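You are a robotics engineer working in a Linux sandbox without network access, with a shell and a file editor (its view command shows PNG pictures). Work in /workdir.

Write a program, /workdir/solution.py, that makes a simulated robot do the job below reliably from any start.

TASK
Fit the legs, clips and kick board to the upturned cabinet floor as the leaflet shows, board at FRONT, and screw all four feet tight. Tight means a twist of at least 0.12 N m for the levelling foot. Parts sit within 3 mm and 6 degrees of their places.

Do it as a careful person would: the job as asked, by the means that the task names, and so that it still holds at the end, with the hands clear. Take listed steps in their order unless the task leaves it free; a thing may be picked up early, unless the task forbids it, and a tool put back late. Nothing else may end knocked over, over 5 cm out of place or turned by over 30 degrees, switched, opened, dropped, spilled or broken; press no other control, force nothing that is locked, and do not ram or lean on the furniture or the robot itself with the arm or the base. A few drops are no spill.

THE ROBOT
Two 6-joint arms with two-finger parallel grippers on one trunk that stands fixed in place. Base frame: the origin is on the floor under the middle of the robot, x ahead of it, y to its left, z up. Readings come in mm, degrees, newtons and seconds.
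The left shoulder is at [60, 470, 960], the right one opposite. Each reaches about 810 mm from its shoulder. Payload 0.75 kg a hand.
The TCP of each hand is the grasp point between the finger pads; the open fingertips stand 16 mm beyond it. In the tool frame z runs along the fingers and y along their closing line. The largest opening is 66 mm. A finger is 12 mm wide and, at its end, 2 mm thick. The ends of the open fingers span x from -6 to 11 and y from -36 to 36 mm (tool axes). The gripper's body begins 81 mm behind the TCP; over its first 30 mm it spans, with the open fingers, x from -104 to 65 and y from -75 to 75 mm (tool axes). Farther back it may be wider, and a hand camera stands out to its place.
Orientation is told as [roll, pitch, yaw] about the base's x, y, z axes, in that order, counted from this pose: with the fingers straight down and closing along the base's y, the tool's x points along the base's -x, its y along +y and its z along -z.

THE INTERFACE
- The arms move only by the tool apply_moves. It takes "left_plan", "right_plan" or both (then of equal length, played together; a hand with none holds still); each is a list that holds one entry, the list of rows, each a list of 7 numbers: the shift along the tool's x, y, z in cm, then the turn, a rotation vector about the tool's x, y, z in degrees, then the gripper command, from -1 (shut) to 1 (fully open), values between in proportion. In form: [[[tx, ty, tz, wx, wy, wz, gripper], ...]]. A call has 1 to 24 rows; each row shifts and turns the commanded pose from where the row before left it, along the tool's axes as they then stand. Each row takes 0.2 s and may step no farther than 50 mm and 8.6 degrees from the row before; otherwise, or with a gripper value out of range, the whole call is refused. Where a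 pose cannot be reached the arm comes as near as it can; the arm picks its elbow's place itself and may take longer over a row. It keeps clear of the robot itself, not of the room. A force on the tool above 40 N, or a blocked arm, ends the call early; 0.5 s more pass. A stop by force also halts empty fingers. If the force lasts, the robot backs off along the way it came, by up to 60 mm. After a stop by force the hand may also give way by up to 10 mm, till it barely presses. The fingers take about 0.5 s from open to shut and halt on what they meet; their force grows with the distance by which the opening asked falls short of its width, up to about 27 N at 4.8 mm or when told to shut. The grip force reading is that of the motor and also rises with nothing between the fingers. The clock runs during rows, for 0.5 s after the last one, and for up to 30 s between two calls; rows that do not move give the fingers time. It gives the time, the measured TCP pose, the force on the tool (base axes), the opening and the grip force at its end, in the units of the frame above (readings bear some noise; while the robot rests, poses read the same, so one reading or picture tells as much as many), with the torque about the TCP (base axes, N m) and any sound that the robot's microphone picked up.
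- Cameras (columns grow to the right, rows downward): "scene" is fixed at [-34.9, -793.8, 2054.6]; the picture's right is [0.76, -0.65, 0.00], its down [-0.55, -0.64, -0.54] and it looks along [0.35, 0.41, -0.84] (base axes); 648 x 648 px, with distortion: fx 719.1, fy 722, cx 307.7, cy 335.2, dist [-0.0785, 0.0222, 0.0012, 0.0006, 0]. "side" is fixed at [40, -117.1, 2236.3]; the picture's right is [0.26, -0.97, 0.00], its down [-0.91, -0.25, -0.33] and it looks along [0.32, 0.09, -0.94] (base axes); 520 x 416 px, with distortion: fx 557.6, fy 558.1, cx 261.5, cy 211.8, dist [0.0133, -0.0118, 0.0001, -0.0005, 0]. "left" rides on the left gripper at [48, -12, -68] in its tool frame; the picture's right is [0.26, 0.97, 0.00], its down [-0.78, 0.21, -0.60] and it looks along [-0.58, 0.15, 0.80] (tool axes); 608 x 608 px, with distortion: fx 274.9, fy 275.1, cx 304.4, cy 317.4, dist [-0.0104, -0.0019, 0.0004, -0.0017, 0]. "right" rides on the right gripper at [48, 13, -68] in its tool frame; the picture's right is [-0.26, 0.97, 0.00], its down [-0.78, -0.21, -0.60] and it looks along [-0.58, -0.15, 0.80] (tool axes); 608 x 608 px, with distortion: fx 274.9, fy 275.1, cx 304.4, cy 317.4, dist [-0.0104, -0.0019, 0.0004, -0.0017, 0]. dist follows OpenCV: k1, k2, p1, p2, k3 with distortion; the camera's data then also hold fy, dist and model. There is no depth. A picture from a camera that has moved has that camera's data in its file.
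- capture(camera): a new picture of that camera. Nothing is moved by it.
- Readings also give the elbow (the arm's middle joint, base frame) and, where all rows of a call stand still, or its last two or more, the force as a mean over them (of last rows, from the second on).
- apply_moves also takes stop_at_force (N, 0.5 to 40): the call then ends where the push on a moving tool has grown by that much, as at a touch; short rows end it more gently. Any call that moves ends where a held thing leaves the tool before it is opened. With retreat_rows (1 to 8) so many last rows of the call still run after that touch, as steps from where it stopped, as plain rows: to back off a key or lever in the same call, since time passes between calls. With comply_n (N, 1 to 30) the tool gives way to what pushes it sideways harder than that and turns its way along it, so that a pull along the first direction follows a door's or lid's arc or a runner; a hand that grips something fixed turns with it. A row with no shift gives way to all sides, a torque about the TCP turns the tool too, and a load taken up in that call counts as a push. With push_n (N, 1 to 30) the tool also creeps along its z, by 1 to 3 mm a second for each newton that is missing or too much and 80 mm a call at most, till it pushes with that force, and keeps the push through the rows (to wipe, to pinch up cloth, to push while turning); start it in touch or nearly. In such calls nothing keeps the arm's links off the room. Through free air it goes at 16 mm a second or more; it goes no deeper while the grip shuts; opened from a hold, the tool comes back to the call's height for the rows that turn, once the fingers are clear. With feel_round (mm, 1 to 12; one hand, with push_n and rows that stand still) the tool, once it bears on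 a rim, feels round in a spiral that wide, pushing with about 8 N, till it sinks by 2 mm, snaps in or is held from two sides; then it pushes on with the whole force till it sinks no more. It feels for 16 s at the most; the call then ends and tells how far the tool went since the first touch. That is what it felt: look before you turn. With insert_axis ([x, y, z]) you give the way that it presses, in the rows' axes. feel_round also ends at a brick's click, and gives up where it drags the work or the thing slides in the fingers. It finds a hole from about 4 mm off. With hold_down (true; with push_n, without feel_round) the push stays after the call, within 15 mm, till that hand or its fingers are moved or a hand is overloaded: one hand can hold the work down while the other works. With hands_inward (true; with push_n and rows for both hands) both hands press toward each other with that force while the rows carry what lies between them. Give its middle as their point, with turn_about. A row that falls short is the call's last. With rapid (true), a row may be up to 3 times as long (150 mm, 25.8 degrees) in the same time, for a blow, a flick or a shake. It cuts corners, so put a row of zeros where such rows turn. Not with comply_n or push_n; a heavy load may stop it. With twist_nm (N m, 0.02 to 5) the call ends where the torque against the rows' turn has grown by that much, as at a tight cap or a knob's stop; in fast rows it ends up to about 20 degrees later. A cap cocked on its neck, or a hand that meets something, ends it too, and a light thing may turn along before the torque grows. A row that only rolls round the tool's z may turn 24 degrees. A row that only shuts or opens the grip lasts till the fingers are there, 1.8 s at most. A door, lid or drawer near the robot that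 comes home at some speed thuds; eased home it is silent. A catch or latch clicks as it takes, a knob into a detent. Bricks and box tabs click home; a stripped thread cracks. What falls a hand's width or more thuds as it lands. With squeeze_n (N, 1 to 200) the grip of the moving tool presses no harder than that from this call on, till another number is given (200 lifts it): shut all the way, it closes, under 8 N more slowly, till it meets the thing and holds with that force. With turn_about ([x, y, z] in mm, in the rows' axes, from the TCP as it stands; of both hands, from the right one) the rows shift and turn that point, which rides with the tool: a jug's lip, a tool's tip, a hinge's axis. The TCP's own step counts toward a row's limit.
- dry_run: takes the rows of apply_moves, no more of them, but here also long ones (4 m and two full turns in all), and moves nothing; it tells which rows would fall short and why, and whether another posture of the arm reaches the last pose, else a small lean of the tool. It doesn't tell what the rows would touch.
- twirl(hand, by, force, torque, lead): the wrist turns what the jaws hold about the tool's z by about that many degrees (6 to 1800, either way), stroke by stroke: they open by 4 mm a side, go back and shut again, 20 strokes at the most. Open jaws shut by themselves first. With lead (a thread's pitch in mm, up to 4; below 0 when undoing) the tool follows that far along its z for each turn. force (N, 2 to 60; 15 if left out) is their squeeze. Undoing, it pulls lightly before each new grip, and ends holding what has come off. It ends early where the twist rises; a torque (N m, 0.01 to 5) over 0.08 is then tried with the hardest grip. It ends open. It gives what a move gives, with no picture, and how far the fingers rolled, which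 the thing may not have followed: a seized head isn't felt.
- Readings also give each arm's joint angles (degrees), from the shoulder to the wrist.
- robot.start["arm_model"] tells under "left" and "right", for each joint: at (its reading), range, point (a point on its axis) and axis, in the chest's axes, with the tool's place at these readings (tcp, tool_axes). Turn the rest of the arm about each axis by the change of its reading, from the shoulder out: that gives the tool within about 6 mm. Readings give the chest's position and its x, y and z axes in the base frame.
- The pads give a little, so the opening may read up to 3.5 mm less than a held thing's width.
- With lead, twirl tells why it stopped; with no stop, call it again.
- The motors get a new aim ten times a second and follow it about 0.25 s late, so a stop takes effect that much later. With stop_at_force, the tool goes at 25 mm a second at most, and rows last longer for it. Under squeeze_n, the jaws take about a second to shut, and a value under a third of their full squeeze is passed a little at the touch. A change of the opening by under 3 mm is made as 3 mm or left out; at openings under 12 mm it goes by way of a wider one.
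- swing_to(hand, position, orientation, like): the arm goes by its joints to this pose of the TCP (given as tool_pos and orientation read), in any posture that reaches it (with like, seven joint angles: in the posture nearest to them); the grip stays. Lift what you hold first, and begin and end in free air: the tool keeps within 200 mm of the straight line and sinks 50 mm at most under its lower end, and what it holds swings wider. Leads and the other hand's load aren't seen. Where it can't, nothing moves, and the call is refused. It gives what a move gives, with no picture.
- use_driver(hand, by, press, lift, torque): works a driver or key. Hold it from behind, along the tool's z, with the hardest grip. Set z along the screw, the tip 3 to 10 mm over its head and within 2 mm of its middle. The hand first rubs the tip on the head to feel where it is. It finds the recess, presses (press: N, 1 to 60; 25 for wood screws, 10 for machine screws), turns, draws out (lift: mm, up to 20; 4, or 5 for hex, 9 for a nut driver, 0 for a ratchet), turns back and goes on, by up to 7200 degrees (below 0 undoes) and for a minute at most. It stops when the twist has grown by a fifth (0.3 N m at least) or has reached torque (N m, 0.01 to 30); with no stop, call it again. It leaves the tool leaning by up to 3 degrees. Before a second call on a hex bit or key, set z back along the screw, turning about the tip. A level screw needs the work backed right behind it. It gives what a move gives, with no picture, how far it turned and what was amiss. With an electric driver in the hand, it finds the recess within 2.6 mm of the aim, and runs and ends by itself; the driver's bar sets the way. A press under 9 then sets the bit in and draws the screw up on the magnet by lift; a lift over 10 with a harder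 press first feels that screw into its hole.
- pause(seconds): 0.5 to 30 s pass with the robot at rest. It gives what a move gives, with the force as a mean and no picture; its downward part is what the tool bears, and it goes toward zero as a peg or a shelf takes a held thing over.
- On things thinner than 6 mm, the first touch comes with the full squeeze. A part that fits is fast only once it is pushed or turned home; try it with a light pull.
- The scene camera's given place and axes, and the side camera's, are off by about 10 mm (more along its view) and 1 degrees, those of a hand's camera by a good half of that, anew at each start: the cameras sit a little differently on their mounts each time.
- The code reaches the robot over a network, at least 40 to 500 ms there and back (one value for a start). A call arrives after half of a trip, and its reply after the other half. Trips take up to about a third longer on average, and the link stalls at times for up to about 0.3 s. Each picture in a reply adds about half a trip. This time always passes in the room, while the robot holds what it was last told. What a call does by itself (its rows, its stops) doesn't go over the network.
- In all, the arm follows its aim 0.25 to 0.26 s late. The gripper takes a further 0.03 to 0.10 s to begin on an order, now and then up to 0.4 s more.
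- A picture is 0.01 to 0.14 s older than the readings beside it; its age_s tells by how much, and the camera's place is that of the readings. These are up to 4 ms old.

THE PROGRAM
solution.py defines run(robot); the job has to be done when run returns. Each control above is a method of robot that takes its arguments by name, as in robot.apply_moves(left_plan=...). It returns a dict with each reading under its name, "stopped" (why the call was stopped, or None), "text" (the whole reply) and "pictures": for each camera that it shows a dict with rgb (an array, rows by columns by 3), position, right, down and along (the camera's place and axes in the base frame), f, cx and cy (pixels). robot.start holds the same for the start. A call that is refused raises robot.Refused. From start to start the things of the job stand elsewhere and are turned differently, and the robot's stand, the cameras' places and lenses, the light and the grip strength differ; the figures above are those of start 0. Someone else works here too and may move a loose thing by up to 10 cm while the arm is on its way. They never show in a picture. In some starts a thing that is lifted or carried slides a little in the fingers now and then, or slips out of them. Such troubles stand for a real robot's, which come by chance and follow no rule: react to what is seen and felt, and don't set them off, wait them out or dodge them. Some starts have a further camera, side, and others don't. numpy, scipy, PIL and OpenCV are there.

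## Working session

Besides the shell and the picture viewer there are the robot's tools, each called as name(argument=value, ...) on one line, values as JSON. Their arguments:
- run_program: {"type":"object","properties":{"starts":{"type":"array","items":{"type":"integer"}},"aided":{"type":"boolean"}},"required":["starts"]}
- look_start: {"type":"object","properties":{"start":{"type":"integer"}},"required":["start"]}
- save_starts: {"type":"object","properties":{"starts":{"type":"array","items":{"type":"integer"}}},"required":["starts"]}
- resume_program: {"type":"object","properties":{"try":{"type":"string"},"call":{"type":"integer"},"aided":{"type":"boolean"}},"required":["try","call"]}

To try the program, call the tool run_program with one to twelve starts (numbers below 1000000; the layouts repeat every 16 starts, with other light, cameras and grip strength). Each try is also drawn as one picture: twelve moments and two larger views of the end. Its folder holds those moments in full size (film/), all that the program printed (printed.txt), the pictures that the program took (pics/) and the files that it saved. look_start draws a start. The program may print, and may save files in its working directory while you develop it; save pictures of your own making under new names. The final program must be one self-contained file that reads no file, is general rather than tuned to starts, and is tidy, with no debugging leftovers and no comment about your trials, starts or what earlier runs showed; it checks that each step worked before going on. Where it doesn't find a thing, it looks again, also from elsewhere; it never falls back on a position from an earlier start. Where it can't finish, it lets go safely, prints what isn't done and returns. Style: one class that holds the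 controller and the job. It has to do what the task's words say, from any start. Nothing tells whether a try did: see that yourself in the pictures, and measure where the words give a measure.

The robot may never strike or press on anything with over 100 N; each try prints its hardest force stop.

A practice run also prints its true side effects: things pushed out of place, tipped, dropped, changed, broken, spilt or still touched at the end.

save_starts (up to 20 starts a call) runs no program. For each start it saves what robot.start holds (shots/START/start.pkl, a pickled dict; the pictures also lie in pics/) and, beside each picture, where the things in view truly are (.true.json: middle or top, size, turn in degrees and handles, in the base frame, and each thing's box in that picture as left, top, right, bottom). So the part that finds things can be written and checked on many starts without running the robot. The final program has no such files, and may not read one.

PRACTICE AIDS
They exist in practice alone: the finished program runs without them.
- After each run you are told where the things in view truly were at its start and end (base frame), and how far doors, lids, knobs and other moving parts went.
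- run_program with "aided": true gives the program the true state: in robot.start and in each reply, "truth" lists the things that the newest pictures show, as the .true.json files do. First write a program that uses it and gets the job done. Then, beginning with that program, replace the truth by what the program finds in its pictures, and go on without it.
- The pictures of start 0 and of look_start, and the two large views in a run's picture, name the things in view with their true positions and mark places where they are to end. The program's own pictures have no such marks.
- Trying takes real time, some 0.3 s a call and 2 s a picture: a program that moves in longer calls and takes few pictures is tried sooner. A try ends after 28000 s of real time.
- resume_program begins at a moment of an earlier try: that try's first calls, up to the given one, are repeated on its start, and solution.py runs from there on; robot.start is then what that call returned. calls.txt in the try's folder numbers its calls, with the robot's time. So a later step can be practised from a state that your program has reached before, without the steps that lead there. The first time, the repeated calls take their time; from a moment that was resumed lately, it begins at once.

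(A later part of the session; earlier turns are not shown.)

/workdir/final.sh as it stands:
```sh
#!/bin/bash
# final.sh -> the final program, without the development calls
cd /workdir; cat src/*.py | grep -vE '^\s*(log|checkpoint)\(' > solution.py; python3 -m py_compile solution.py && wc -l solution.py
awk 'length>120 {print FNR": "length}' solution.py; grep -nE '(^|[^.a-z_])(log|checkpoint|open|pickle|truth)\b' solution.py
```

```bash
cd /workdir && cat src/20_shapes.py && diff -r src src_bak_028 | wc -l; ./final.sh
```

```text
# ---------------------------------------------------------------- shapes of the parts

# Each material has a colour for its sides and one for its top, which catches more light.
COLOURS = dict(black=((35, 35, 37), (45, 45, 47)), rim=((35, 35, 37), (85, 85, 87)),
               panel=((90, 70, 42), (175, 140, 95)), table=((130, 155, 130), (130, 155, 130)),
               oak=((130, 88, 48), (130, 88, 48)), grey=((60, 62, 62), (125, 125, 130)),
               red=((90, 30, 25), (185, 70, 65)), steel=((70, 68, 62), (210, 210, 215)),
               blue=((50, 90, 170), (50, 90, 170)), other=((140, 140, 130), (140, 140, 130)),
               hollow=((20, 20, 20), (20, 20, 20)), vague=((1, 1, 1), (1, 1, 1)))
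MATERIALS = list(COLOURS)
VAGUE = MATERIALS.index('vague')
GLARE = dict(black=(0, 0, 0.42), rim=(0, 0, 0.42), red=(0, 0, 0.42), oak=(0.3, 0.2, 0.12))
FACES = np.log(np.reshape(list(COLOURS.values()), (-1, 3)))


def contrast(a, b):
    """Weights of red, green and blue that answer to a step from face a to face b."""
    step = FACES[b] - FACES[a]
    light, hue = step.mean(), step - step.mean()
    weights = np.zeros(3)
    if abs(light) > 0.55:
        weights += np.sign(light) / 5
    if np.linalg.norm(hue) > 0.12 and a // 2 != b // 2:
        weights += unit(hue) * (1.0 if weights.any() else 1.5)
    return weights


CONTRAST = np.array([[contrast(a, b) for b in range(len(FACES))] for a in range(len(FACES))])


def box(material, x0, x1, y0, y1, z0, z1):
    return Record(form='box', material=MATERIALS.index(material), lit=z1,
                  low=np.array([x0, y0, z0], float), high=np.array([x1, y1, z1], float))


def cylinder(material, x, y, radius, z0, z1, bore=0.0, shaded=False):
    return Record(form='cylinder', material=MATERIALS.index(material), lit=z1 + shaded,
                  centre=np.array([x, y], float), radius=radius, z0=z0, z1=z1, bore=bore)


def decal(material, corners, z):
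    return Record(form='decal', material=MATERIALS.index(material),
                  corners=np.array(corners, float), z=z, lit=z)


# The panel's x points away from FRONT and its y to the left; z counts from the table.
TABLE_Z = 750.0
PANEL_TOP, SOCKET_FLOOR, SOCKET_TOP, CLIP_SEAT = 18.0, 22.0, 38.0, 42.0
SOCKETS = {('front', 'left'): (-58.0, 105.0), ('front', 'right'): (-58.0, -105.0),
           ('rear', 'left'): (88.0, 105.0), ('rear', 'right'): (88.0, -105.0)}
FOOT_HEIGHT, BOARD_HEIGHT, REST_HEIGHT = 36.0, 92.0, 8.0
FOOT_START, FOOT_END, PITCH = 92.0, 82.5, 3.0
EYE, PIN = 36.0, 17.75

SHAPES = {
    'table': [box('table', -2000, 2000, -2000, 2000, -40, 0)],
    'panel': [box('panel', -130, 130, -145, 145, 0, PANEL_TOP),
              decal('blue', [(-100, 0), (-78.3, -19.7), (-78.3, 19.7)], PANEL_TOP + 0.1)]
    + [solid for x, y in SOCKETS.values() for solid in (
        cylinder('black', x, y, 30.8, PANEL_TOP, 21.6),
        box('rim', x - 18, x + 18, y - 18, y + 18, 21.6, SOCKET_TOP),
        decal('vague', np.add((x, y), [(-14, -14), (14, -14), (14, 14), (-14, 14)]), SOCKET_TOP + 0.1))],
    'leg': [box('black', -11.8, 11.8, -11.8, 11.8, 0.6, 16), cylinder('black', 0, 0, 21.9, 16, 20),
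            cylinder('black', 0, 0, 15.85, 20, 59.7), cylinder('black', 0, 0, 12.75, 59.7, 85.6)],
    'clip': [cylinder('red', 0, 0, 20.2, 0, 14, 16.8), cylinder('red', -EYE, 0, 7.6, 0, 14, 3.8),
             box('red', -29.5, -18, -6, 6, 0, 14)],
    'foot': [cylinder('grey', 0, 0, 18.7, 0, 28), cylinder('grey', 0, 0, 25.85, 28, 34.5, shaded=True),
             cylinder('grey', 0, 0, 24.1, 34.5, FOOT_HEIGHT), cylinder('hollow', 0, 0, 13.7, -0.05, 0)],
    'board': [box('oak', -7.75, 7.75, -145, 145, 0, BOARD_HEIGHT)]
    + [solid for y in (-105, 105) for solid in (
        box('steel', 7.75, 9.25, y - 11.3, y + 11.3, 45.6, 64.2),
        box('steel', 7.75, 21.45, y - 8, y + 8, 38.7, 46.4),
        cylinder('steel', PIN, y, 2.7, 28.3, 38.7))],
    'rest': [box('panel', -32, 32, -75, 75, 0, REST_HEIGHT)]
    + [box('panel', x - 4.15, x + 4.15, y - 13, y + 13, REST_HEIGHT, 25.4)
       for x in (-13.55, 13.55) for y in (-58, 58)],
    'leaflet': [box('other', 0, 100, -165, 270, 0, 300)],
}
LEAFLET = pose((147, 0, 0), rot_y(20))


def hit(solid, origin, rays):
    """How far along each ray it meets the solid."""
    with np.errstate(divide='ignore', invalid='ignore'):
        if solid.form == 'decal':
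            t = (solid.z - origin[2]) / rays[:, 2]
            p = origin[:2] + t[:, None] * rays[:, :2]
            inside = t > 0
            for a, b in zip(solid.corners, np.roll(solid.corners, -1, 0)):
                inside &= (b[0] - a[0]) * (p[:, 1] - a[1]) > (b[1] - a[1]) * (p[:, 0] - a[0])
            return np.where(inside, t, np.inf)
        if solid.form == 'box':
            a, b = (solid.low - origin) / rays, (solid.high - origin) / rays
            enter, leave = np.minimum(a, b).max(1), np.maximum(a, b).min(1)
        else:
            offset = origin[:2] - solid.centre
            square, middle = (rays[:, :2] ** 2).sum(1), -rays[:, :2] @ offset

            def crossings(radius):
                half = np.sqrt(middle ** 2 - square * (offset @ offset - radius ** 2))
                return (middle - half) / square, (middle + half) / square

            a, b = (solid.z0 - origin[2]) / rays[:, 2], (solid.z1 - origin[2]) / rays[:, 2]
            near, far = crossings(solid.radius)
            enter, leave = np.maximum(near, np.minimum(a, b)), np.minimum(far, np.maximum(a, b))
            if solid.bore:
                near, far = crossings(solid.bore)
                enter = np.where((near < enter) & (enter < far), far, enter)
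        return np.where((enter < leave) & (enter > 0), enter, np.inf)


def edges(solid, eye):
    """Points along the solid's edges and outline, about evenly as the eye sees them, with their directions."""
    lines, points, directions = [], [], []
    if solid.form == 'box':
        for k in range(3):
            for first in (solid.low, solid.high):
                for second in (solid.low, solid.high):
                    a = solid.low.copy()
                    a[(k + 1) % 3], a[(k + 2) % 3] = first[(k + 1) % 3], second[(k + 2) % 3]
                    lines.append((a, a + np.eye(3)[k] * (solid.high - solid.low)))
    elif solid.form == 'decal':
        corners = np.c_[solid.corners, np.full(len(solid.corners), solid.z)]
        lines = list(zip(corners, np.roll(corners, -1, 0)))
    else:
        to_eye = eye[:2] - solid.centre
        bearing = np.arctan2(to_eye[1], to_eye[0])
        for radius in filter(None, (solid.radius, solid.bore)):
            a = bearing + np.linspace(0, 2 * np.pi, int(10 + 2 * radius), endpoint=False)
            for z in (solid.z0, solid.z1):
                points.append(np.c_[solid.centre + radius * np.c_[np.cos(a), np.sin(a)], z + 0 * a])
                directions.append(np.c_[-np.sin(a), np.cos(a), 0 * a])
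        half = np.arccos(min(1.0, solid.radius / (np.linalg.norm(to_eye) + 1e-9)))
        for a in (bearing + half, bearing - half):
            x, y = solid.centre + solid.radius * np.array([np.cos(a), np.sin(a)])
            lines.append((np.array([x, y, solid.z0]), np.array([x, y, solid.z1])))
    for a, b in lines:
        length = np.linalg.norm(b - a)
        n, way = int(np.clip(length / 2, 1, 24 + length / 7)), (b - a) / length
        nearest = (eye - a) @ way
        aside = np.linalg.norm(a + nearest * way - eye) + 40
        angles = np.linspace(*np.arctan2((-nearest, length - nearest), aside), 2 * n + 1)[1::2]
        points.append(a + way * (nearest + aside * np.tan(angles))[:, None])
        directions.append(np.tile(way, (n, 1)))
    return np.vstack(points), np.vstack(directions)


def distance(solid, points):
    """Signed distance of points from a box or a cylinder."""
    if solid.form == 'box':
        out = np.maximum(solid.low - points, points - solid.high)
    else:
        out = np.c_[np.linalg.norm(points[:, :2] - solid.centre, axis=1) - solid.radius,
                    np.maximum(solid.z0 - points[:, 2], points[:, 2] - solid.z1)]
    return np.linalg.norm(np.maximum(out, 0), axis=1) + np.minimum(out.max(1), 0)


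HULLS = {kind: np.vstack([edges(s, np.array([999.0, 0, 0]))[0][::5] for s in shape])
         for kind, shape in SHAPES.items()}
BOUNDS = {kind: box('other', *np.c_[hull.min(0), hull.max(0)].ravel()) for kind, hull in HULLS.items()}


def gaps(kind, T, points, far=40.0):
    """How far points are from a thing at pose T; farther ones count as that far."""
    local, out = apply(inv(T), points), np.full(len(points), far)
    near = ((local > BOUNDS[kind].low - far) & (local < BOUNDS[kind].high + far)).all(1)
    if near.any():
        out[near] = np.min([distance(s, local[near]) for s in SHAPES[kind] if s.form != 'decal'], 0)
    return np.minimum(out, far)


# A finger seen from its tip: the corners there, and how its far inner edge and its near outer
# edge run back toward the palm (for the finger at +y, less half the opening).
TIP_FAR, TIP_NEAR = np.array([-0.5, 0, 16]), np.array([9.2, 2.1, 16])
EDGE_FAR, EDGE_NEAR = np.array([-0.359, 0.098, -1]), np.array([0.203, 0.426, -1])
FULL_OPENING = 66.0


def finger_edges(opening):
    """Points on the outline of both fingers, their directions and the way into the finger."""
    runs = ((TIP_FAR, EDGE_FAR, 45, 30, (3, 1, -2)), (TIP_NEAR, EDGE_NEAR, 28, 30, (-3, 0, -1)),
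            (TIP_FAR, np.array([1.0, 0, 0]), 8.2, 8, (0, 0.3, -3)))
    rows = [np.array([start + (0, opening / 2, 0) + t * way, unit(way), inward]) * (1, side, 1)
            for side in (1, -1) for start, way, length, n, inward in runs
            for t in np.linspace(1.5, length, n)]
    return np.transpose(rows, (1, 0, 2))


def window_edges(outward):
    """Points that far outside the three-cornered window in the pad of each open finger."""
    return np.array([(3 + t * slope + outward * np.sign(slope), side * (34.8 + EDGE_FAR[1] * t), -2.5 - t)
                     for side in (1, -1) for slope, depths in ((-0.352, (6, 9, 12, 16, 20)), (0.207, (6, 9, 12)))
                     for t in depths])


def block(xs, ys, zs):
    return np.array(np.meshgrid(xs, ys, zs), float).reshape(3, -1).T


# The rest of the hand: the fingers' rail, a housing on one side, the camera on the other, the wrist.
BODY = np.vstack([block((-31, 0, 33), np.linspace(-76, 76, 11), (-73, -98)),
                  block((-104, -80, -56), (-25, 0, 25), (-95, -135)),
                  block((42, 56, 70), (-26, -9, 9, 26), (-62, -78, -95)),
                  block((-36, 0, 36), (-36, -12, 12, 36), (-115, -140, -165, -190, -215, -240))])


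def hand_points(opening):
    """Points on the hand's surface, but for the very tips of the fingers, in the tool's frame."""
    z = np.array([10, 3, -6, -16, -26, -36, -46, -56, -68])
    far, near, thick = (np.interp(-z, (-16, 46, 56, 68), values) for values in (
        (-1, -27, -26, -23), (10, 31, 29, 23), (3, 31, 31, 31)))
    return np.vstack([BODY] + [np.c_[x, side * (opening / 2 + y), z] for side in (1, -1)
                               for x in (far, (far + near) / 2, near) for y in (0 * z, thick / 2, thick)])


def hold(height, pad, tilts, cost=0.0, least=0):
    """Ways to bring a point of the pads to a part's axis, and the least tilt of the hand at which its
    camera sees the end of the part that is to go in."""
    return [Record(pose=hand_pose((0, 0, height), 0, tilt) @ pose((-pad[0], 0, -pad[1])), cost=cost,
                   blind=tilt < least) for tilt in tilts]


def grips(turns, holds):
    """Tool poses on a part, by their turn about its axis and their hold."""
    return Record(poses=np.array([[upright((0, 0, 0), turn) @ way.pose for way in holds] for turn in turns]),
                  cost=np.array([way.cost for way in holds]), blind=np.array([way.blind for way in holds]))


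def resting(tilt, radius, height, middle):
    """The pose of a round part that lies tilted on a rim, with its middle over the origin."""
    axes = rot_y(tilt)
    return pose((-axes[0, 2] * middle, 0, -axes[2] @ (radius, 0, height)), axes)


ALL_ROUND = range(0, 360, 10)
LEG_HOLDS = hold(47, (3, 0), range(20, 66, 5), least=35) + hold(76, (4, 6), range(20, 66, 5), 4, 45)
FOOT_HOLDS = hold(31, (3.5, 5), range(0, 66, 5)) + hold(32, (4.5, 11), range(0, 66, 5), 1.5)

# Of each part: its weight (N), the least and greatest width that the grip reads, the opening with
# which the fingers go round it, the tilt of the hand that suits it, how high above its grip the hand
# looks at it, the turn after which it looks the same, the turns in which it may be set aside, the
# heights above its seat at which it may catch on the way in (each with a lead toward FRONT), the turn
# by which it is wiggled there, the push that seats it, how far above the seat it may be let go, how
# far it may seem to sit off (along x, y and z, in angle), and its grips.
PARTS = {
    'leg': Record(weight=0.4, widths=(18, 34), opening=50, tilt=40, hover=70, period=90, yaws=(0, 30, 60),
                  catches=[(16, 0)], wiggle=7, push=5, slack=9, limits=(3, 3, 3, 6),
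                  grips=grips(ALL_ROUND, LEG_HOLDS)),
    'clip': Record(weight=0.1, widths=(35, 43), opening=58, tilt=15, hover=40, period=360, yaws=range(-60, 61, 30),
                   catches=[(66, 0), (40, 0)], wiggle=0, push=3, slack=12, limits=(2.8, 2.8, 2.5, 4.5),
                   grips=grips(np.r_[-50:51:10, 130:231:10], hold(10, (4.5, 10), range(0, 46, 5)))),
    'board': Record(weight=2.0, widths=(12, 19), opening=44, tilt=10, hover=50, period=360, yaws=range(-105, 16, 15),
                    catches=[(38, 4), (10, 0)], wiggle=0.6, push=4, slack=6, limits=(3.4, 1.4, 2.5, 4),
                    grips=grips((90, 270), hold(78, (3, 0), range(-10, 41, 5), least=-10))),
    'foot': Record(weight=0.4, widths=(33, 54), opening=66, tilt=20, hover=40, period=10, yaws=(0,),
                   catches=[(16, 0)], wiggle=0, push=1, slack=10, limits=(4, 4, 6, 9),
                   grips=grips(ALL_ROUND, FOOT_HOLDS)),
}

# The poses in which a part that fell may lie (on its side first), and its grips then.
FALLEN = {
    'leg': Record(poses=[resting(98.5, 21.9, 20, 43)], grips=grips(ALL_ROUND, LEG_HOLDS + hold(
        45, (4, 8), np.outer((1, -1), (45, 50, 55, 60, 80, 100, 120)).ravel(), least=35))),
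    'foot': Record(poses=[resting(75.7, 25.85, 28, 18), resting(180, 0, FOOT_HEIGHT, 18)], grips=grips(
        ALL_ROUND, FOOT_HOLDS + hold(31, (3.5, 5), (-55, -50, -45, -40, -35, 75, -75))
        + hold(9, (4.5, 9), np.outer((1, -1), (110, 120, 125, 130, 135, 180)).ravel()))),
}


def seat(kind, socket):
    """A part's pose on the panel when it has been put in its place."""
    if kind == 'board':
        return pose((SOCKETS['front', 'left'][0] - EYE - PIN, 0, PANEL_TOP))
    return pose((*SOCKETS[socket], dict(leg=SOCKET_FLOOR, clip=CLIP_SEAT, foot=FOOT_START)[kind]))


# A board that hangs by its pins tips outward, about a line through this point.
PIVOT = np.array([-7.75, 0, 26])


def tipped(angle):
    return seat('board', None) @ pose(PIVOT, rot_y(-angle)) @ pose(-PIVOT)


CORNERS = [('rear', 'left'), ('rear', 'right'), ('front', 'left'), ('front', 'right')]
ORDER = ([('leg', corner) for corner in CORNERS] + [('clip', corner) for corner in CORNERS[:1:-1]]
         + [('board', ('front',))] + [('foot', corner) for corner in CORNERS])


146
2094 solution.py
1444: 125
1840: 121
358:    """Points that far outside the three-cornered window in the pad of each open finger."""
649:    """The hand camera's true pose on the tool, from the open fingers in its views.
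1100:        """Moves along joint positions and rests at the last; the fingers open first."""
```

```bash
cd /workdir && cat src/40_state.py src/50_motion.py
```

```text
# ---------------------------------------------------------------- the controller and the job

class Setback(Exception):
    """A step that didn't work out."""


# Spread of an arm's errors: shift of its base, offsets of its joints, their flex under gravity,
# a fixed twist of the tool, and a twist that changes from place to place.
LOCAL_SPREAD = np.array([1.0, 1.0, 1.0, 0.25, 0.25, 0.25])
ARM_SPREAD = np.r_[3, 3, 3, 1, 1.2, 1.5, 2, 2, 2, 0.7, 0.7, 1.5, 2, 2, 2, 1, 1, 1, LOCAL_SPREAD]

# How far one picture is trusted: the weight of an edge point, the least error that it leaves in
# a thing's pose, the fewest points that count and the least share of them that must fit.
EDGE_WEIGHT = 1.0
SHAPE_SPREAD = np.array([0.15, 0.15, 0.25, 0.15, 0.15, 0.15])
FEW_POINTS, POOR_FIT, GOOD_FIT = 20, 0.35, 0.68

# How many things of each kind there are, in the order in which they are looked for.
COUNTS = dict(panel=1, board=1, leg=4, foot=4, clip=2)

# By how much a thing may have moved, along level axes: unnoticed between two looks, when pushed,
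# when it came to lean on something, when it sank in the fingers and when it tipped on its pins.
AT_REST, PUSHED = (0.1, 0.1, 0, 0, 0, 0.05), (7, 7, 0, 0, 0, 4)
LEANING, SUNK, TIPPED = (6, 6, 5, 12, 12, 8), (0.1, 0.1, 7, 0.3, 0.3, 0.1), (2.5, 2, 1, 0.5, 3.5, 1.2)

# The same along the tool's axes: unnoticed in the fingers, and when it slid there.
HELD, SLID = (0.1, 0.02, 0.1, 0.05, 0.2, 0.05), (4, 0.2, 4, 0.5, 8, 0.5)

# How closely each part keeps to its place once it is in.
SEATED = dict(leg=(0.3, 0.3, 0.1, 0.3, 0.3, 1), clip=(0.6, 0.6, 0.1, 0.3, 0.3, 20),
              board=(3, 5, 0.1, 0.5, 0.1, 3), foot=(0.5, 0.5, 3, 0.5, 0.5, 1000))

# By how much a clip or the board may have moved while other parts were put in.
DISTURBED = dict(clip=(0.5, 0.5, 0.3, 0.5, 0.5, 5), board=(1.5, 1.5, 0.5, 0.3, 0.5, 0.5))

# Poses from which the left hand, and mirrored the right one, views the table: place, heading, tilt.
SURVEY = [((400, 170, 1020), -30, -5), ((470, 330, 990), -15, 5), ((520, 220, 970), -10, 25),
          ((420, 80, 980), 0, 20)]
SEARCH = SURVEY + [((x, y, 990), -10, 0) for y in (100, 230, 360, 490) for x in (380, 490, 570) if x - y < 450]

# Where a part is tried when it doesn't go in as seen: shifts (mm) and turns (degrees).
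RETRIES = [(0, 0, 0), (0, 0, 0), (0, 0, 1), (0, 0, -1), (1, 0, 0), (-1, 0, 0), (0, 1, 0), (0, -1, 0)]

# The squeezes (N) that run a foot down and that tighten it, at which the pads slip before the
# panel turns, and the twist (N m) that tells that it is tight.
RUNNING, TIGHTENING, TIGHT = 8, 11, 0.2

# How many setbacks a step may have.
PATIENCE = 8


class Fitter:
    def __init__(self, robot):
        self.robot, self.reading = robot, robot.start
        self.covariance = np.zeros((0, 0))
        self.things, self.disproved, self.bare = [], [], np.zeros(GRID.shape[:2], np.uint8)
        self.lost_at = self.sought_at = MIDDLE
        self.surveyed = False
        self.arms = [self.new_arm(side) for side in ('left', 'right')]
        self.steps = [Record(kind=kind, name=' '.join(socket + (kind,)), place=seat(kind, socket), thing=None,
                             done=False, failures=0, tried=[]) for kind, socket in ORDER]

    # ------------------------------------------------------------ what is known

    def new_slots(self, spread):
        start = len(self.covariance)
        self.covariance = np.pad(self.covariance, (0, len(spread)))
        self.covariance[start:, start:] = np.diag(np.square(spread))
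        return slice(start, start + len(spread))

    def new_arm(self, side):
        start = self.robot.start
        shoulder = np.add(start['chest position'], start['arm_model'][side]['point'][1])
        mount = inv(self.read_pose(side)) @ read_picture(start['pictures'][side]).told
        return Record(kind='arm', side=side, shoulder=shoulder, slots=self.new_slots(ARM_SPREAD),
                      errors=np.zeros(len(ARM_SPREAD)), q=inverse(shoulder, self.read_pose(side)),
                      told_mount=mount, mount=mount, command=None, opening=FULL_OPENING, held=None,
                      trim=np.zeros(6), outward=np.sign(shoulder[1]), parked=False)

    def new_thing(self, kind, T, spread, parent=None):
        """A thing at pose T on its parent: the room (None), the panel or an arm."""
        thing = Record(kind=kind, slots=self.new_slots(spread), parent=parent, local=T, fitted=False,
                       share=0.0, points=0, trust=0.0, doubt=0, votes=np.zeros(len(SPINS.get(kind, ()))))
        self.things.append(thing)
        return thing

    def forget(self, thing):
        self.lost_at = self.pose_of(thing)[:2, 3]
        self.things = [other for other in self.things if other is not thing]

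    def snapshot(self):
        return (self.covariance.copy(), list(self.things),
                [(body, dict(vars(body))) for body in self.arms + self.things])

    def restore(self, snapshot):
        self.covariance, self.things = snapshot[0].copy(), list(snapshot[1])
        for body, fields in snapshot[2]:
            vars(body).update(fields)

    def knows(self, thing):
        return any(thing is other for other in self.things)

    def all_of(self, kind):
        return [thing for thing in self.things if thing.kind == kind]

    @property
    def panel(self):
        return self.all_of('panel')[0]

    @property
    def board_step(self):
        return next(step for step in self.steps if step.kind == 'board')

    def read_pose(self, side):
        axes = Rotation.from_euler('xyz', self.reading[side + '_orientation'], degrees=True)
        return pose(self.reading[side + '_tool_pos'], axes.as_matrix() @ FINGERS_DOWN)

    def true_tool(self, arm, q, errors=None):
        e = arm.errors if errors is None else errors
        q = q + e[3:9]
        q[[1, 2, 4]] += e[9:12] * levers(arm.shoulder, q, 120)[[1, 2, 4]] / (0.5, 0.3, 0.08)
        return forward(arm.shoulder + e[:3], q) @ twist(e[12:18] + e[18:])

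    def joints_for(self, arm, T):
        """The joint readings at which the tool truly has this pose."""
        q = inverse(arm.shoulder, T, REACH)
        for _ in range(3):
            q = inverse(arm.shoulder, T @ inv(self.true_tool(arm, q)) @ forward(arm.shoulder, q), REACH)
        return q

    def pose_of(self, body):
        if body.kind == 'arm':
            return self.true_tool(body, body.q)
        return body.local if body.parent is None else self.pose_of(body.parent) @ body.local

    def errors_of(self, body):
        """The twist of a body in its own frame for each unit of the filter's state."""
        E = np.zeros((6, len(self.covariance)))
        if body.kind == 'arm':
            back = inv(self.pose_of(body))
            E[:, body.slots] = np.transpose([
                untwist(back @ self.true_tool(body, body.q, body.errors + step)) / 0.01
                for step in 0.01 * np.eye(len(body.errors))])
        else:
            E[:, body.slots] = np.eye(6)
            if body.parent is not None:
                E += adjoint(inv(body.local)) @ self.errors_of(body.parent)
        return E

    def errors_between(self, thing, other):
        """The same for a thing as it is seen from another body, or from the room."""
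        if other is None:
            return self.errors_of(thing)
        return (self.errors_of(thing)
                - adjoint(inv(self.pose_of(thing)) @ self.pose_of(other)) @ self.errors_of(other))

    def nudge(self, change):
        for arm in self.arms:
            arm.errors = arm.errors + change[arm.slots]
        for thing in self.things:
            thing.local = thing.local @ twist(change[thing.slots])

    def loosen(self, thing, spread, axes=None):
        """The thing may have moved by about this much, along level axes or the given ones."""
        T = self.pose_of(thing)
        turn = adjoint(inv(T) @ (upright(T[:3, 3], yaw_of(T)) if axes is None else axes))
        self.covariance[thing.slots, thing.slots] += turn @ np.diag(np.square(spread)) @ turn.T

    def sag(self, thing, depth):
        """Takes the thing to have sunk in the fingers by about this much."""
        thing.local = inv(self.pose_of(thing.parent)) @ raised(self.pose_of(thing), -depth)
        self.loosen(thing, SUNK)
        self.loosen(thing, np.multiply(SLID, depth / 80), self.pose_of(thing.parent))

    def tip(self, board, angle):
        """Takes the board to have tipped in its place by about this angle."""
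        board.local = tipped(angle)
        self.loosen(board, TIPPED)

    def reparent(self, thing, parent):
        change = np.eye(len(self.covariance))
        change[thing.slots] = self.errors_between(thing, parent)
        T = self.pose_of(thing)
        thing.parent, thing.local = parent, T if parent is None else inv(self.pose_of(parent)) @ T
        self.covariance = change @ self.covariance @ change.T

    def turn(self, thing, angle):
        """Takes the thing to be turned about its own axis by about this angle."""
        change, turn = np.eye(len(self.covariance)), upright((0, 0, 0), angle)
        change[thing.slots, thing.slots] = adjoint(inv(turn))
        thing.local, self.covariance = thing.local @ turn, change @ self.covariance @ change.T
        thing.votes = np.roll(thing.votes, -round(angle / SPINS[thing.kind][1]))
        if thing.kind != 'board':
            self.loosen(thing, (0.3, 0.3, 0, 0, 0, 4), self.pose_of(thing))

    def constrain(self, thing, misses, spread):
        """Takes in that these functions of the thing's pose on its parent are about zero."""
        now = np.array(misses(thing.local))
        H = np.zeros((len(now), len(self.covariance)))
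        H[:, thing.slots] = np.transpose([(misses(thing.local @ twist(step)) - now) / 0.01
                                          for step in 0.01 * np.eye(6)])
        P = self.covariance
        gain = P @ H.T @ np.linalg.inv(H @ P @ H.T + np.diag(np.square(spread)))
        self.covariance = P - gain @ H @ P
        self.nudge(-gain @ now)

    def lay(self, thing, T, spread=0.1):
        """Takes in that the thing rests at the height and tilt of this pose on its parent."""
        tilt = 0.002 if stands(T) else 0.03
        self.constrain(thing, lambda U: U[2] - T[2], (tilt, tilt, tilt, spread if stands(T) else 1.0))

    def moved_to(self, arm, read):
        """Takes in a new reading; the farther the arm went, the less of its local error stays."""
        step = untwist(inv(forward(arm.shoulder, arm.q)) @ read)
        kept = np.exp(-np.linalg.norm(step[:3]) / 150 - np.linalg.norm(step[3:]) / 30 - 0.01)
        local = slice(arm.slots.stop - 6, arm.slots.stop)
        arm.q = inverse(arm.shoulder, read)
        arm.errors[-6:] *= kept
        self.covariance[local] *= kept
        self.covariance[:, local] *= kept
        self.covariance[local, local] += (1 - kept ** 2) * np.diag(LOCAL_SPREAD ** 2)

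    # ------------------------------------------------------------ moving

    def note(self, arm, reply):
        self.reading = reply
        self.moved_to(arm, self.read_pose(arm.side))

    def width(self, arm):
        return self.reading[arm.side + '_width']

    def slack(self, arm, q, sense=0, push=0):
        """By how much the joints' aims must lead them: against sag, friction and a push down."""
        lever = levers(arm.shoulder, q, 120)
        lead = SAG * lever + (FRICTION + FRICTION_BY_LOAD * np.abs(lever)) * sense
        weight = PARTS[arm.held.kind].weight if arm.held else 0
        return lead + (push - weight) * levers(arm.shoulder, q) / STIFFNESS

    def command_for(self, arm, aim):
        T = forward(arm.shoulder, aim)
        return pose(T[:3, 3] + arm.trim[:3], twist(arm.trim)[:3, :3] @ T[:3, :3])

    def take_over(self, arm, push=0):
        """Makes the commanded pose known by commanding the pose that the arm has."""
        T = self.command_for(arm, arm.q + self.slack(arm, arm.q, push=push))
        angles = Rotation.from_matrix(T[:3, :3] @ FINGERS_DOWN).as_euler('xyz', degrees=True)
        arm.command = T
        try:
            self.note(arm, self.robot.swing_to(hand=arm.side, position=T[:3, 3].tolist(),
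                                               orientation=angles.tolist()))
        except self.robot.Refused:
            arm.command = self.read_pose(arm.side)

    def send(self, arm, steps, halts=0, **options):
        """Commands pairs of joint aims (None: as before) and finger opening; tells why, if the robot
        broke off. A stretched arm goes slowly, and goes on if its own friction reads as a force."""
        rows, owners, arm.parked = [], [], False
        for owner, (aim, opening) in enumerate(steps):
            start, goal = arm.command, arm.command if aim is None else self.command_for(arm, aim)
            step, pace = untwist(inv(start) @ goal), 49 if aim is None else np.interp(aim[2], (38, 62), (12, 49))
            count = int(max(np.linalg.norm(step[:3]) / pace, np.linalg.norm(step[3:]) / 8.5)) + 1
            for k in range(1, count + 1):
                T = between(start, goal, k / count)
                row = untwist(inv(arm.command) @ T) / (10, 10, 10, 1, 1, 1)
                rows.append(row.tolist() + [float(2 * opening / FULL_OPENING - 1)])
                owners.append(owner)
                arm.command, arm.opening = T, opening
        for k in range(0, len(rows), 24):
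            self.note(arm, self.robot.apply_moves(**{arm.side + '_plan': [rows[k:k + 24]]}, **options))
            stopped = self.reading['stopped'] or ''
            why = stopped or next((key for key in self.reading if 'out of reach' in key), '')
            if why:
                self.take_over(arm, 4 if 'torque grew' in stopped else 0)
            self.check_grip(arm)
            row = re.search(r'row (\d+)', stopped)
            if row and halts < 20 and ('left the tool' in stopped or 'force' in stopped and arm.q[2] < 58):
                return self.send(arm, steps[owners[max(k + int(row[1]) - 2, 0)]:], halts + 1, **options)
            if stopped and 'torque grew' not in stopped:
                raise Setback(stopped.split(';')[0])
            if why:
                return why
        return ''

    def check_grip(self, arm):
        thing = arm.held
        if thing and self.width(arm) < PARTS[thing.kind].widths[0]:
            arm.held, thing.doubt = None, 1
            self.forget(thing)
            raise Setback(f'a {thing.kind} slipped out of the fingers')

    def aims(self, arm, path, push=0):
        """Aims that lead the joints along a path, and the way that each joint went last."""
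        aims, start, sense = [], arm.q, np.zeros(6)
        for q in path:
            going = np.abs(q - start) > 0.04
            sense, start = np.where(going, np.sign(q - start), sense), np.where(going, q, start)
            aims.append(q + self.slack(arm, q, sense, push))
        return aims, sense

    def follow(self, arm, path, opening=None):
        """Moves along joint positions and rests at the last; the fingers open first."""
        opening = arm.opening if opening is None else opening
        aims = [arm.q + self.slack(arm, arm.q)] * 3 * (opening > arm.opening) + self.aims(arm, path)[0]
        aims += [None, path[-1] + self.slack(arm, path[-1])]
        self.send(arm, [(aim, opening) for aim in aims])

    def bear_on(self, arm, path, push, **options):
        """Moves along joint positions with a push down and keeps a little of it at the end, where a
        joint that sprang back would lift what the fingers hold."""
        aims, sense = self.aims(arm, path, push)
        lowering = sense * (sense * levers(arm.shoulder, path[-1]) > 0)
        aims += [None, path[-1] + self.slack(arm, path[-1], lowering, 1)]
        return self.send(arm, [(aim, arm.opening) for aim in aims], **options)

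    def line(self, arm, start, goal, step=30):
        """Joint positions along a straight move of the tool."""
        move = untwist(inv(start) @ goal)
        count = int(max(np.linalg.norm(move[:3]) / step, np.linalg.norm(move[3:]) / 6)) + 1
        return [self.joints_for(arm, between(start, goal, k / count)) for k in range(1, count + 1)]

    def arc(self, arm, start, goal):
        """Joint positions along a move in which all joints turn evenly."""
        poses = [forward(arm.shoulder, q) for q in np.linspace(start, goal, 9)]
        steps = np.array([untwist(inv(A) @ B) for A, B in zip(poses, poses[1:])])
        longest = 8 * np.linalg.norm(steps.reshape(-1, 2, 3), axis=2).max(0)
        count = int(max(*longest / (40, 7), np.abs(goal - start).max() / 12)) + 1
        return list(np.linspace(start, goal, count + 1)[1:])

    def relax(self, arm):
        """Takes the push off whatever the hand touches."""
        self.send(arm, [(arm.q + self.slack(arm, arm.q), arm.opening), (None, arm.opening)])

    def set_fingers(self, arm, opening, rows=3, **options):
        self.send(arm, [(None, opening)] * rows, **options)

    def check_reach(self, arm, T):
        if np.linalg.norm(self.true_tool(arm, self.joints_for(arm, T))[:3, 3] - T[:3, 3]) > 3:
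            raise Setback('the hand cannot reach the place')

    def shift(self, arm, T, step=30):
        self.follow(arm, self.line(arm, self.pose_of(arm), T, step))

    def miss(self, arm, T):
        """How far the tool is from a pose: sideways, upward and in angle."""
        now = self.pose_of(arm)
        return (np.linalg.norm(now[:2, 3] - T[:2, 3]), now[2, 3] - T[2, 3],
                np.linalg.norm(untwist(inv(now) @ T)[3:]))

    def dip(self, arm, start, T):
        """Joint positions that come down to a pose in the same way each time."""
        outward = unit((T[:3, 3] - arm.shoulder) * (1, 1, 0))
        above = pose(2.5 * np.cross((0, 0, 1), outward) + (0, 0, 7)) @ T
        there = self.line(arm, start, above, 10)
        return there + there[-1:] + self.line(arm, above, T, 4)

    def trim(self, arm, T):
        """Shifts the arm's commands by half of what the tool still lacks to a pose."""
        now = self.pose_of(arm)
        lack = np.r_[T[:3, 3] - now[:3, 3], untwist(T @ inv(now))[3:]]
        limit = np.array([6, 6, 6, 1.5, 1.5, 1.5])
        arm.trim = np.clip(arm.trim + 0.5 * np.clip(lack, -limit / 2, limit / 2), -limit, limit)

    def settle(self, arm, T, sideways=0.8, upward=2.0, angle=1.0):
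        """Brings the soft joints truly to a pose: the same dip misses it alike each time."""
        self.check_reach(arm, T)
        for k, ease in enumerate((1, 1, 1, 1, 1.5, 2, 2.5, 3, 3.5)):
            if k > 1:
                self.trim(arm, T)
            if k:
                self.follow(arm, self.dip(arm, self.pose_of(arm), T))
            log('   settle', np.array(self.miss(arm, T)), arm.trim)
            if (np.abs(self.miss(arm, T)) < np.multiply((sideways, upward, angle), ease)).all():
                return
        raise Setback('the hand is held up')

    def guide(self, arm, T):
        """Brings the tool nearer to a pose without lifting it."""
        for _ in range(4):
            self.shift(arm, T, 4)
            if self.miss(arm, T)[0] < 1:
                return
            self.trim(arm, T)

    def sink(self, arm, T, up=(0, 0, 1)):
        """Goes down to a pose in stages, so that anything in the way is met gently."""
        height = self.miss(arm, T)[1]
        for left in np.linspace(height, 0, int(abs(height) / 24) + 2)[1:]:
            self.shift(arm, raised(T, left, up), 10)
            if self.miss(arm, T)[1] > left + 6:
                self.shift(arm, raised(T, left, up), 10)
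            if self.miss(arm, T)[1] > left + 6:
                raise Setback('something is in the way of the hand')

    def rise(self, arm, height):
        self.shift(arm, raised(self.pose_of(arm), height), 10)

    def press(self, arm, T, force):
        """Sinks to a pose and pushes there with about this force; gives the height that is left."""
        path = self.line(arm, self.pose_of(arm), T, 4)
        aims, sense = self.aims(arm, path)
        pushes = np.linspace(0, force, int(force / 3) + 2)[1:].tolist() + [force] * 2
        aims += [path[-1] + self.slack(arm, path[-1], sense, push) for push in pushes]
        self.send(arm, [(aim, arm.opening) for aim in aims])
        log('   pressed', np.array(self.miss(arm, T)), self.reading[arm.side + '_force'])
        return self.miss(arm, T)[1]
```

```bash
cd /workdir && cat src/60_seeing.py src/35_routes.py
```

```text
    # ------------------------------------------------------------ seeing

    def capture(self, arm):
        view = read_picture(self.robot.capture(camera=arm.side)['pictures'][arm.side])
        view.read, view.opening = view.told @ inv(arm.told_mount), self.width(arm)
        return view

    def camera(self, arm):
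        return self.pose_of(arm) @ arm.mount

    def scene(self, arm, things=None):
        back = inv(self.camera(arm))
        return [(thing.kind, back @ self.pose_of(thing)) for thing in (self.things if things is None else things)]

    def outline(self, arm, view, thing):
        """The thing's pose in the camera and its visible edges."""
        others = [other for other in self.things if other is not thing and (other.fitted or not other.doubt)]
        scene = self.scene(arm, [thing] + others) + [('table', inv(self.camera(arm)) @ pose((0, 0, TABLE_Z)))]
        return scene[0][1], contour(view, scene, 0)

    def correct(self, arm, view, chosen):
        """Moves all poses until the outlines of the chosen things fit, and notes how well they do."""
        size = len(self.covariance)
        change, spread, visible = np.zeros(size), self.covariance, []
        for thing in chosen:
            T, outline = self.outline(arm, view, thing)
            thing.points = 0
            if len(outline.points) < FEW_POINTS:
                continue
            J, E = twist_rows(edge_rows(view, T, outline, 1), T), self.errors_between(thing, arm)
            visible.append(Record(thing=thing, errors=E))
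            S = E @ spread @ E.T
            if np.mean((J @ S * J).sum(1)) > 1.5 ** 2:
                step, support = align(view, T, outline, 2 * S)
                if support > 0.25:
                    A = 30 * J.T @ J / len(J)
                    gain = spread @ E.T @ np.linalg.solve(np.eye(6) + A @ S, A)
                    self.nudge(gain @ step)
                    change, spread = change + gain @ step, spread - gain @ E @ spread
        for k, reach in enumerate((4, 4, 3, 2.5, 2.5, 2.5)):
            information, pull = np.zeros((size, size)), np.zeros(size)
            for item, (_, T) in zip(visible, self.scene(arm, [item.thing for item in visible])):
                if k % 3 == 0:
                    item.outline, item.thing.points = self.outline(arm, view, item.thing)[1], 0
                if len(item.outline.points) >= FEW_POINTS:
                    rows, E = edge_rows(view, T, item.outline, reach), item.errors
                    J = twist_rows(rows, T)
                    weighted = J.T * rows.weight * EDGE_WEIGHT
                    limit = np.linalg.inv(np.eye(6) + weighted @ J * SHAPE_SPREAD ** 2)
                    information += E.T @ limit @ weighted @ J @ E
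                    pull -= E.T @ limit @ weighted @ rows.miss
                    item.thing.share, item.thing.points = rows.fits.mean(), len(J)
            spread = np.linalg.solve(np.eye(size) + self.covariance @ information, self.covariance)
            step = spread @ (pull + information @ change) - change
            self.nudge(step)
            change += step
        self.covariance = (spread + spread.T) / 2

    def fit(self, arm, view):
        """Corrects the filter by a picture, leaving out the things that don't fit it."""
        before, chosen, poor = self.snapshot(), self.things, []
        while True:
            self.correct(arm, view, chosen)
            worse = [(thing, thing.share, thing.points) for thing in chosen if self.missed(thing)]
            if not worse:
                return
            chosen, poor = [thing for thing in chosen if self.seen(thing)], poor + worse
            self.restore(before)
            for thing in self.things:
                thing.points = 0
            for thing, share, points in poor:
                thing.share, thing.points = share, points

    def seen(self, thing):
        return thing.points > 0 and thing.share >= POOR_FIT

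    def missed(self, thing):
        return thing.points > 0 and thing.share < POOR_FIT

    def merit(self, arm, view, thing):
        """Edge points that fit count for a pose, and those that don't count against it."""
        T, outline = self.outline(arm, view, thing)
        return (edge_rows(view, T, outline, 2.5).fits - 0.6).sum() if len(outline.points) else 0.0

    def best_turn(self, arm, view, thing):
        """Adds up, look by look, how well a part's edges fit at each turn about its own axis;
        gives the turn at which they fit clearly better, else 0."""
        start, angles, votes = thing.local, SPINS[thing.kind], thing.votes
        for k, angle in enumerate(angles):
            thing.local = start @ upright((0, 0, 0), angle)
            votes[k] += self.merit(arm, view, thing)
        thing.local = start
        votes[:] = np.maximum(votes - votes.max(), -15)
        return wrapped(angles[np.argmax(votes)], PARTS[thing.kind].period) if votes[0] < -2 else 0

    def floor(self):
        """The height of the table or the panel at each cell of the grid."""
        height = np.full(GRID.shape[:2], TABLE_Z)
        for panel in self.all_of('panel'):
            local = apply(inv(self.pose_of(panel)), np.dstack([GRID, height]))
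            height[(np.abs(local[..., :2]) < BOUNDS['panel'].high[:2]).all(2)] += PANEL_TOP
        return height

    def try_seed(self, arm, view, kind, T):
        """Adds a thing near pose T if its outline fits the picture there; a first board has a rest."""
        before, board, fallen = self.snapshot(), kind == 'board', self.may_have_fallen(kind, T[:2, 3])
        thing = self.new_thing(kind, inv(self.pose_of(arm)) @ T, (3, 7 if board else 3, 3, 5, 5, 4), arm)
        self.loosen(thing, (0, 0, 25, 0, 0, 0), facing(T[:3, 3], self.camera(arm)[:3, 3]))
        self.loosen(thing, np.multiply((3, 3, 0, 0, 0, 8), not stands(T)))
        self.reparent(thing, None)
        self.lay(thing, T, 6 if board else 0.05)
        new = [thing]
        if board and not self.all_of('rest'):
            new.append(self.new_thing('rest', pose((0, 0, -REST_HEIGHT)), (1, 2, 0.1, 0, 0, 0.5), thing))
            self.reparent(new[1], None)
            self.constrain(new[1], lambda U: [U[2, 3] - TABLE_Z], [0.1])
        prior = self.snapshot()
        self.correct(arm, view, new)
        turn = kind in SPINS and thing.points and thing.share > 0.25 and self.best_turn(arm, view, thing)
        if turn:
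            turn += yaw_of(inv(T) @ thing.local)
            self.restore(prior)
            self.turn(thing, turn)
            self.correct(arm, view, new)
        for _ in range(2 * (fallen and thing.share > 0.3)):
            flat, merit = self.snapshot(), self.merit(arm, view, thing)
            self.loosen(thing, LEANING)
            self.correct(arm, view, [thing])
            if self.merit(arm, view, thing) < merit + 0.15 * max(thing.points, 60):
                self.restore(flat)
                break
        log('    seed', kind, T[:2, 3], thing.share, thing.points)
        found = self.pose_of(thing)
        needed = GOOD_FIT + 0.1 * sum(np.linalg.norm(found[:3, 3] - other[:3, 3]) < 20
                                      and found[:3, 2] @ other[:3, 2] > 0.8 for other in self.disproved)
        if thing.points >= 50 and thing.share > needed and (kind != 'foot' or self.like_foot(arm, view, thing)):
            thing.trust = thing.share
            return thing
        self.restore(before)

    def rating(self, arm, view, kind, T):
        """How well such a thing would fit the picture near pose T."""
        before = self.snapshot()
        thing = self.may_stand(kind, T) and self.try_seed(arm, view, kind, T)
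        self.restore(before)
        return (thing.share - 0.6) * thing.points if thing else 0

    def like_foot(self, arm, view, foot):
        """A foot's top is plain, but for the hollow that shows when it stands on its head."""
        T = self.pose_of(foot)
        top = np.vstack([ring(radius, [FOOT_HEIGHT * stands(T)], radius // 2 + 3) for radius in (3, 10, 17)])
        return abs(T[2, 2]) < 0.7 or is_plain(view, apply(inv(self.camera(arm)) @ T, top)) == stands(T)

    def map_table(self, view, camera):
        """Notes where the table shows; gives how much each pixel looks like each material."""
        likeness = likenesses(view, camera)
        self.bare |= on_grid(view, camera, likeness['table'], TABLE_Z, 0) > 0.7
        return likeness

    def find(self, arm, view, kinds):
        """Looks for more things of these kinds; each takes the place of one that was missed."""
        likeness = self.map_table(view, self.camera(arm))
        for kind in kinds:
            poses = list(self.candidates(arm, view, likeness, kind))
            if not all(map(stands, poses)):
                poses.sort(key=lambda T: -self.rating(arm, view, kind, T))
            for T in poses:
                if sum(thing.doubt == 0 for thing in self.all_of(kind)) >= COUNTS[kind] + (COUNTS[kind] > 1):
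                    break
                thing = self.may_stand(kind, T) and self.try_seed(arm, view, kind, T)
                if thing:
                    self.welcome(thing)

    def suggested(self, arm, view, likeness, kind, stance):
        """The poses in this stance at which the colours suggest one more such thing."""
        known = [thing for thing in self.things if thing.doubt == 0 and (thing.kind != 'panel' or kind == 'board')]
        leaflets = [('leaflet', T @ LEAFLET) for _, T in self.scene(arm, self.all_of('panel'))]
        mask = covered(view, self.scene(arm, known) + leaflets) & (kind != 'panel')
        masked = {material: np.where(mask, UNSEEN, image) for material, image in likeness.items()}
        floor = np.full(GRID.shape[:2], TABLE_Z) if kind in ('panel', 'board') else self.floor()
        return seeds(view, self.camera(arm), masked, kind, floor, stance)[:COUNTS[kind] + 2]

    def candidates(self, arm, view, likeness, kind):
        """Poses at which to try such a thing: standing, and after a setback also at its empty seats
        and fallen near where one was lost."""
        for T in self.suggested(arm, view, likeness, kind, np.eye(4)):
            yield raised(T, REST_HEIGHT * (kind == 'board'))
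        for step in self.steps:
            if step.failures and step.kind == kind and step.thing is None and self.all_of('panel'):
                for place in map(tipped, (0, 12, 24)) if kind == 'board' else [step.place]:
                    yield self.pose_of(self.panel) @ place
        for stance in FALLEN[kind].poses if kind in FALLEN and self.may_have_fallen(kind, self.lost_at) else ():
            for T in self.suggested(arm, view, likeness, kind, stance):
                if self.may_have_fallen(kind, T[:2, 3]):
                    yield T
                    yield T @ inv(stance) @ upright((0, 0, 0), 180) @ stance

    def may_have_fallen(self, kind, place):
        return (kind in PARTS and kind in self.lacking() and any(step.failures for step in self.steps)
                and np.linalg.norm(place - self.lost_at) < 400)

    def may_stand(self, kind, T):
        """Whether a thing can be there: not inside another one, and over the table, whose far
        part may be lost in glare."""
        middle = apply(T, [(0, 0, 30 if T[2, 3] > TABLE_Z + PANEL_TOP + 2 and stands(T) else 12)])
        inside = [gaps(thing.kind, self.pose_of(thing), middle)[0] < 8 for thing in self.things
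                  if thing.doubt == 0 and thing.kind != 'rest' and (thing.kind == kind or not thing.fitted)]
        margin = max(cv2.pointPolygonTest(self.table(), (middle[0, 0] - back, middle[0, 1]), True) for back in (0, 150))
        return kind == 'panel' or (margin > -10 or kind == 'clip') and not any(inside)

    def welcome(self, thing):
        """Lets a newly found thing replace the nearest one of its kind that was missed."""
        T = self.pose_of(thing)
        rivals = sorted(((np.linalg.norm(self.pose_of(other)[:2, 3] - T[:2, 3]), k, other)
                         for k, other in enumerate(self.all_of(thing.kind)) if other.doubt and not other.fitted))
        if rivals and (rivals[0][0] < 30 or len(self.all_of(thing.kind)) > COUNTS[thing.kind]):
            for child in self.things:
                if child.parent is rivals[0][2]:
                    child.parent = thing
            self.forget(rivals[0][2])

    def reconsider(self, arm, view, prior, thing, gain, change):
        """Fits the picture anew after a change to the prior, which stays if the thing gains that much."""
        unchanged, merit = self.snapshot(), self.merit(arm, view, thing)
        self.restore(prior)
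        change()
        changed = self.snapshot()
        self.fit(arm, view)
        log('    again', thing.kind, gain, merit, self.merit(arm, view, thing), thing.share)
        if self.seen(thing) and thing.share > 0.55 and self.merit(arm, view, thing) > merit + gain:
            return changed
        self.restore(unchanged)
        return prior

    def possible_moves(self, arm, thing):
        """How the thing may have moved, each after the share of fitting points below which that is
        tried and the share that it must gain."""
        loosen, sag = partial(self.loosen, thing), partial(self.sag, thing)
        if thing is arm.held:
            return [(0.85, 0.1, partial(sag, 0)), (0.55, 0.3, partial(loosen, SLID, self.pose_of(arm))),
                    (0.55, 0.3, partial(sag, 20)), (0.55, 0.3, partial(sag, 40))]
        moves = []
        if thing.kind == 'board' and thing.parent and thing.parent.kind == 'panel' and self.threaded(self.board_step, thing):
            moves += [(0.55, 0.2, partial(self.tip, thing, angle)) for angle in (3, 10, 18, 26)]
        if not thing.fitted:
            moves.append((GOOD_FIT, 0.15, partial(loosen, PUSHED)))
            if thing.kind in PARTS and any(step.failures for step in self.steps):
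                moves.append((0.55, 0.3, partial(loosen, LEANING)))
        return moves

    def study(self, arm, view, search=()):
        """Takes in a picture: follows the things that moved a little and looks for those that are gone."""
        self.moved_to(arm, view.read)
        hide_fingers(view, arm.mount, view.opening)
        loose = [thing for thing in self.things if not thing.fitted]
        for thing in loose:
            self.loosen(thing, *((HELD, self.pose_of(arm)) if thing is arm.held else (AT_REST,)))
        prior = self.snapshot()
        self.fit(arm, view)
        for thing in self.things:
            sure = thing.kind != 'leg' and thing is arm.held or thing.kind == 'clip' and thing.share > 0.85
            if thing.kind in SPINS and thing.points and not (sure or thing.fitted):
                turn = self.best_turn(arm, view, thing)
                if turn:
                    prior = self.reconsider(arm, view, prior, thing, -1, partial(self.turn, thing, turn))
            for share, gain, move in self.possible_moves(arm, thing):
                if thing.points >= 30 and thing.share < share:
                    prior = self.reconsider(arm, view, prior, thing, gain * max(thing.points, 45), move)
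        for thing in self.things:
            if self.seen(thing):
                thing.doubt = 0
                thing.trust += min(thing.points / 200, 0.4) * (thing.share - thing.trust)
            elif thing.points >= 40 and np.linalg.norm(self.scene(arm, [thing])[0][1][:3, 3]) < 330:
                thing.doubt, self.lost_at = thing.doubt + 1, self.pose_of(thing)[:2, 3]
        gone = {thing.kind for thing in loose if thing.doubt and thing.points and thing is not arm.held}
        kinds = [kind for kind in COUNTS if kind in gone or kind in search]
        if kinds:
            self.find(arm, view, kinds)
        for thing in loose:
            if thing.doubt > 3 and thing.kind in PARTS and thing is not arm.held:
                self.forget(thing)
        view.slopes.clear()

    def look(self, arm, search=(), at_panel=False):
        """Takes in a new picture. No plan holds if the panel has moved far, or is missed where it matters."""
        before = apply(self.pose_of(self.panel), HULLS['panel'])
        self.study(arm, self.capture(arm), search)
        moved = np.abs(apply(self.pose_of(self.panel), HULLS['panel']) - before).max()
        if moved > 15 or at_panel and self.panel.doubt:
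            raise Setback('the panel is not where it was')
# ---------------------------------------------------------------- routes

DETOUR = 5.0


def crowding(room):
    return ((9 / room.clip(0.5)) ** 2 - (9 / 40) ** 2).sum(0)


def cheapest_route(costs):
    """From the cost of each hold at each place (start, goal, others): the least cost of up to
    four carries, the hold of the first one, and the places at which the thing is set down."""
    to_go, routes, options = costs[1], [[]] * costs.shape[1], []
    for _ in range(4):
        hold = np.argmin(costs[0] + to_go)
        options.append((costs[0, hold] + to_go[hold], hold, routes[hold]))
        onward = np.argmin(costs + to_go, 1)
        total = costs + (costs + to_go).min(1)[:, None] + DETOUR
        total[:2] = np.inf
        to_go, routes = total.min(0), [[k] + routes[onward[k]] for k in np.argmin(total, 0)]
    return min(options, key=lambda option: option[0])
```

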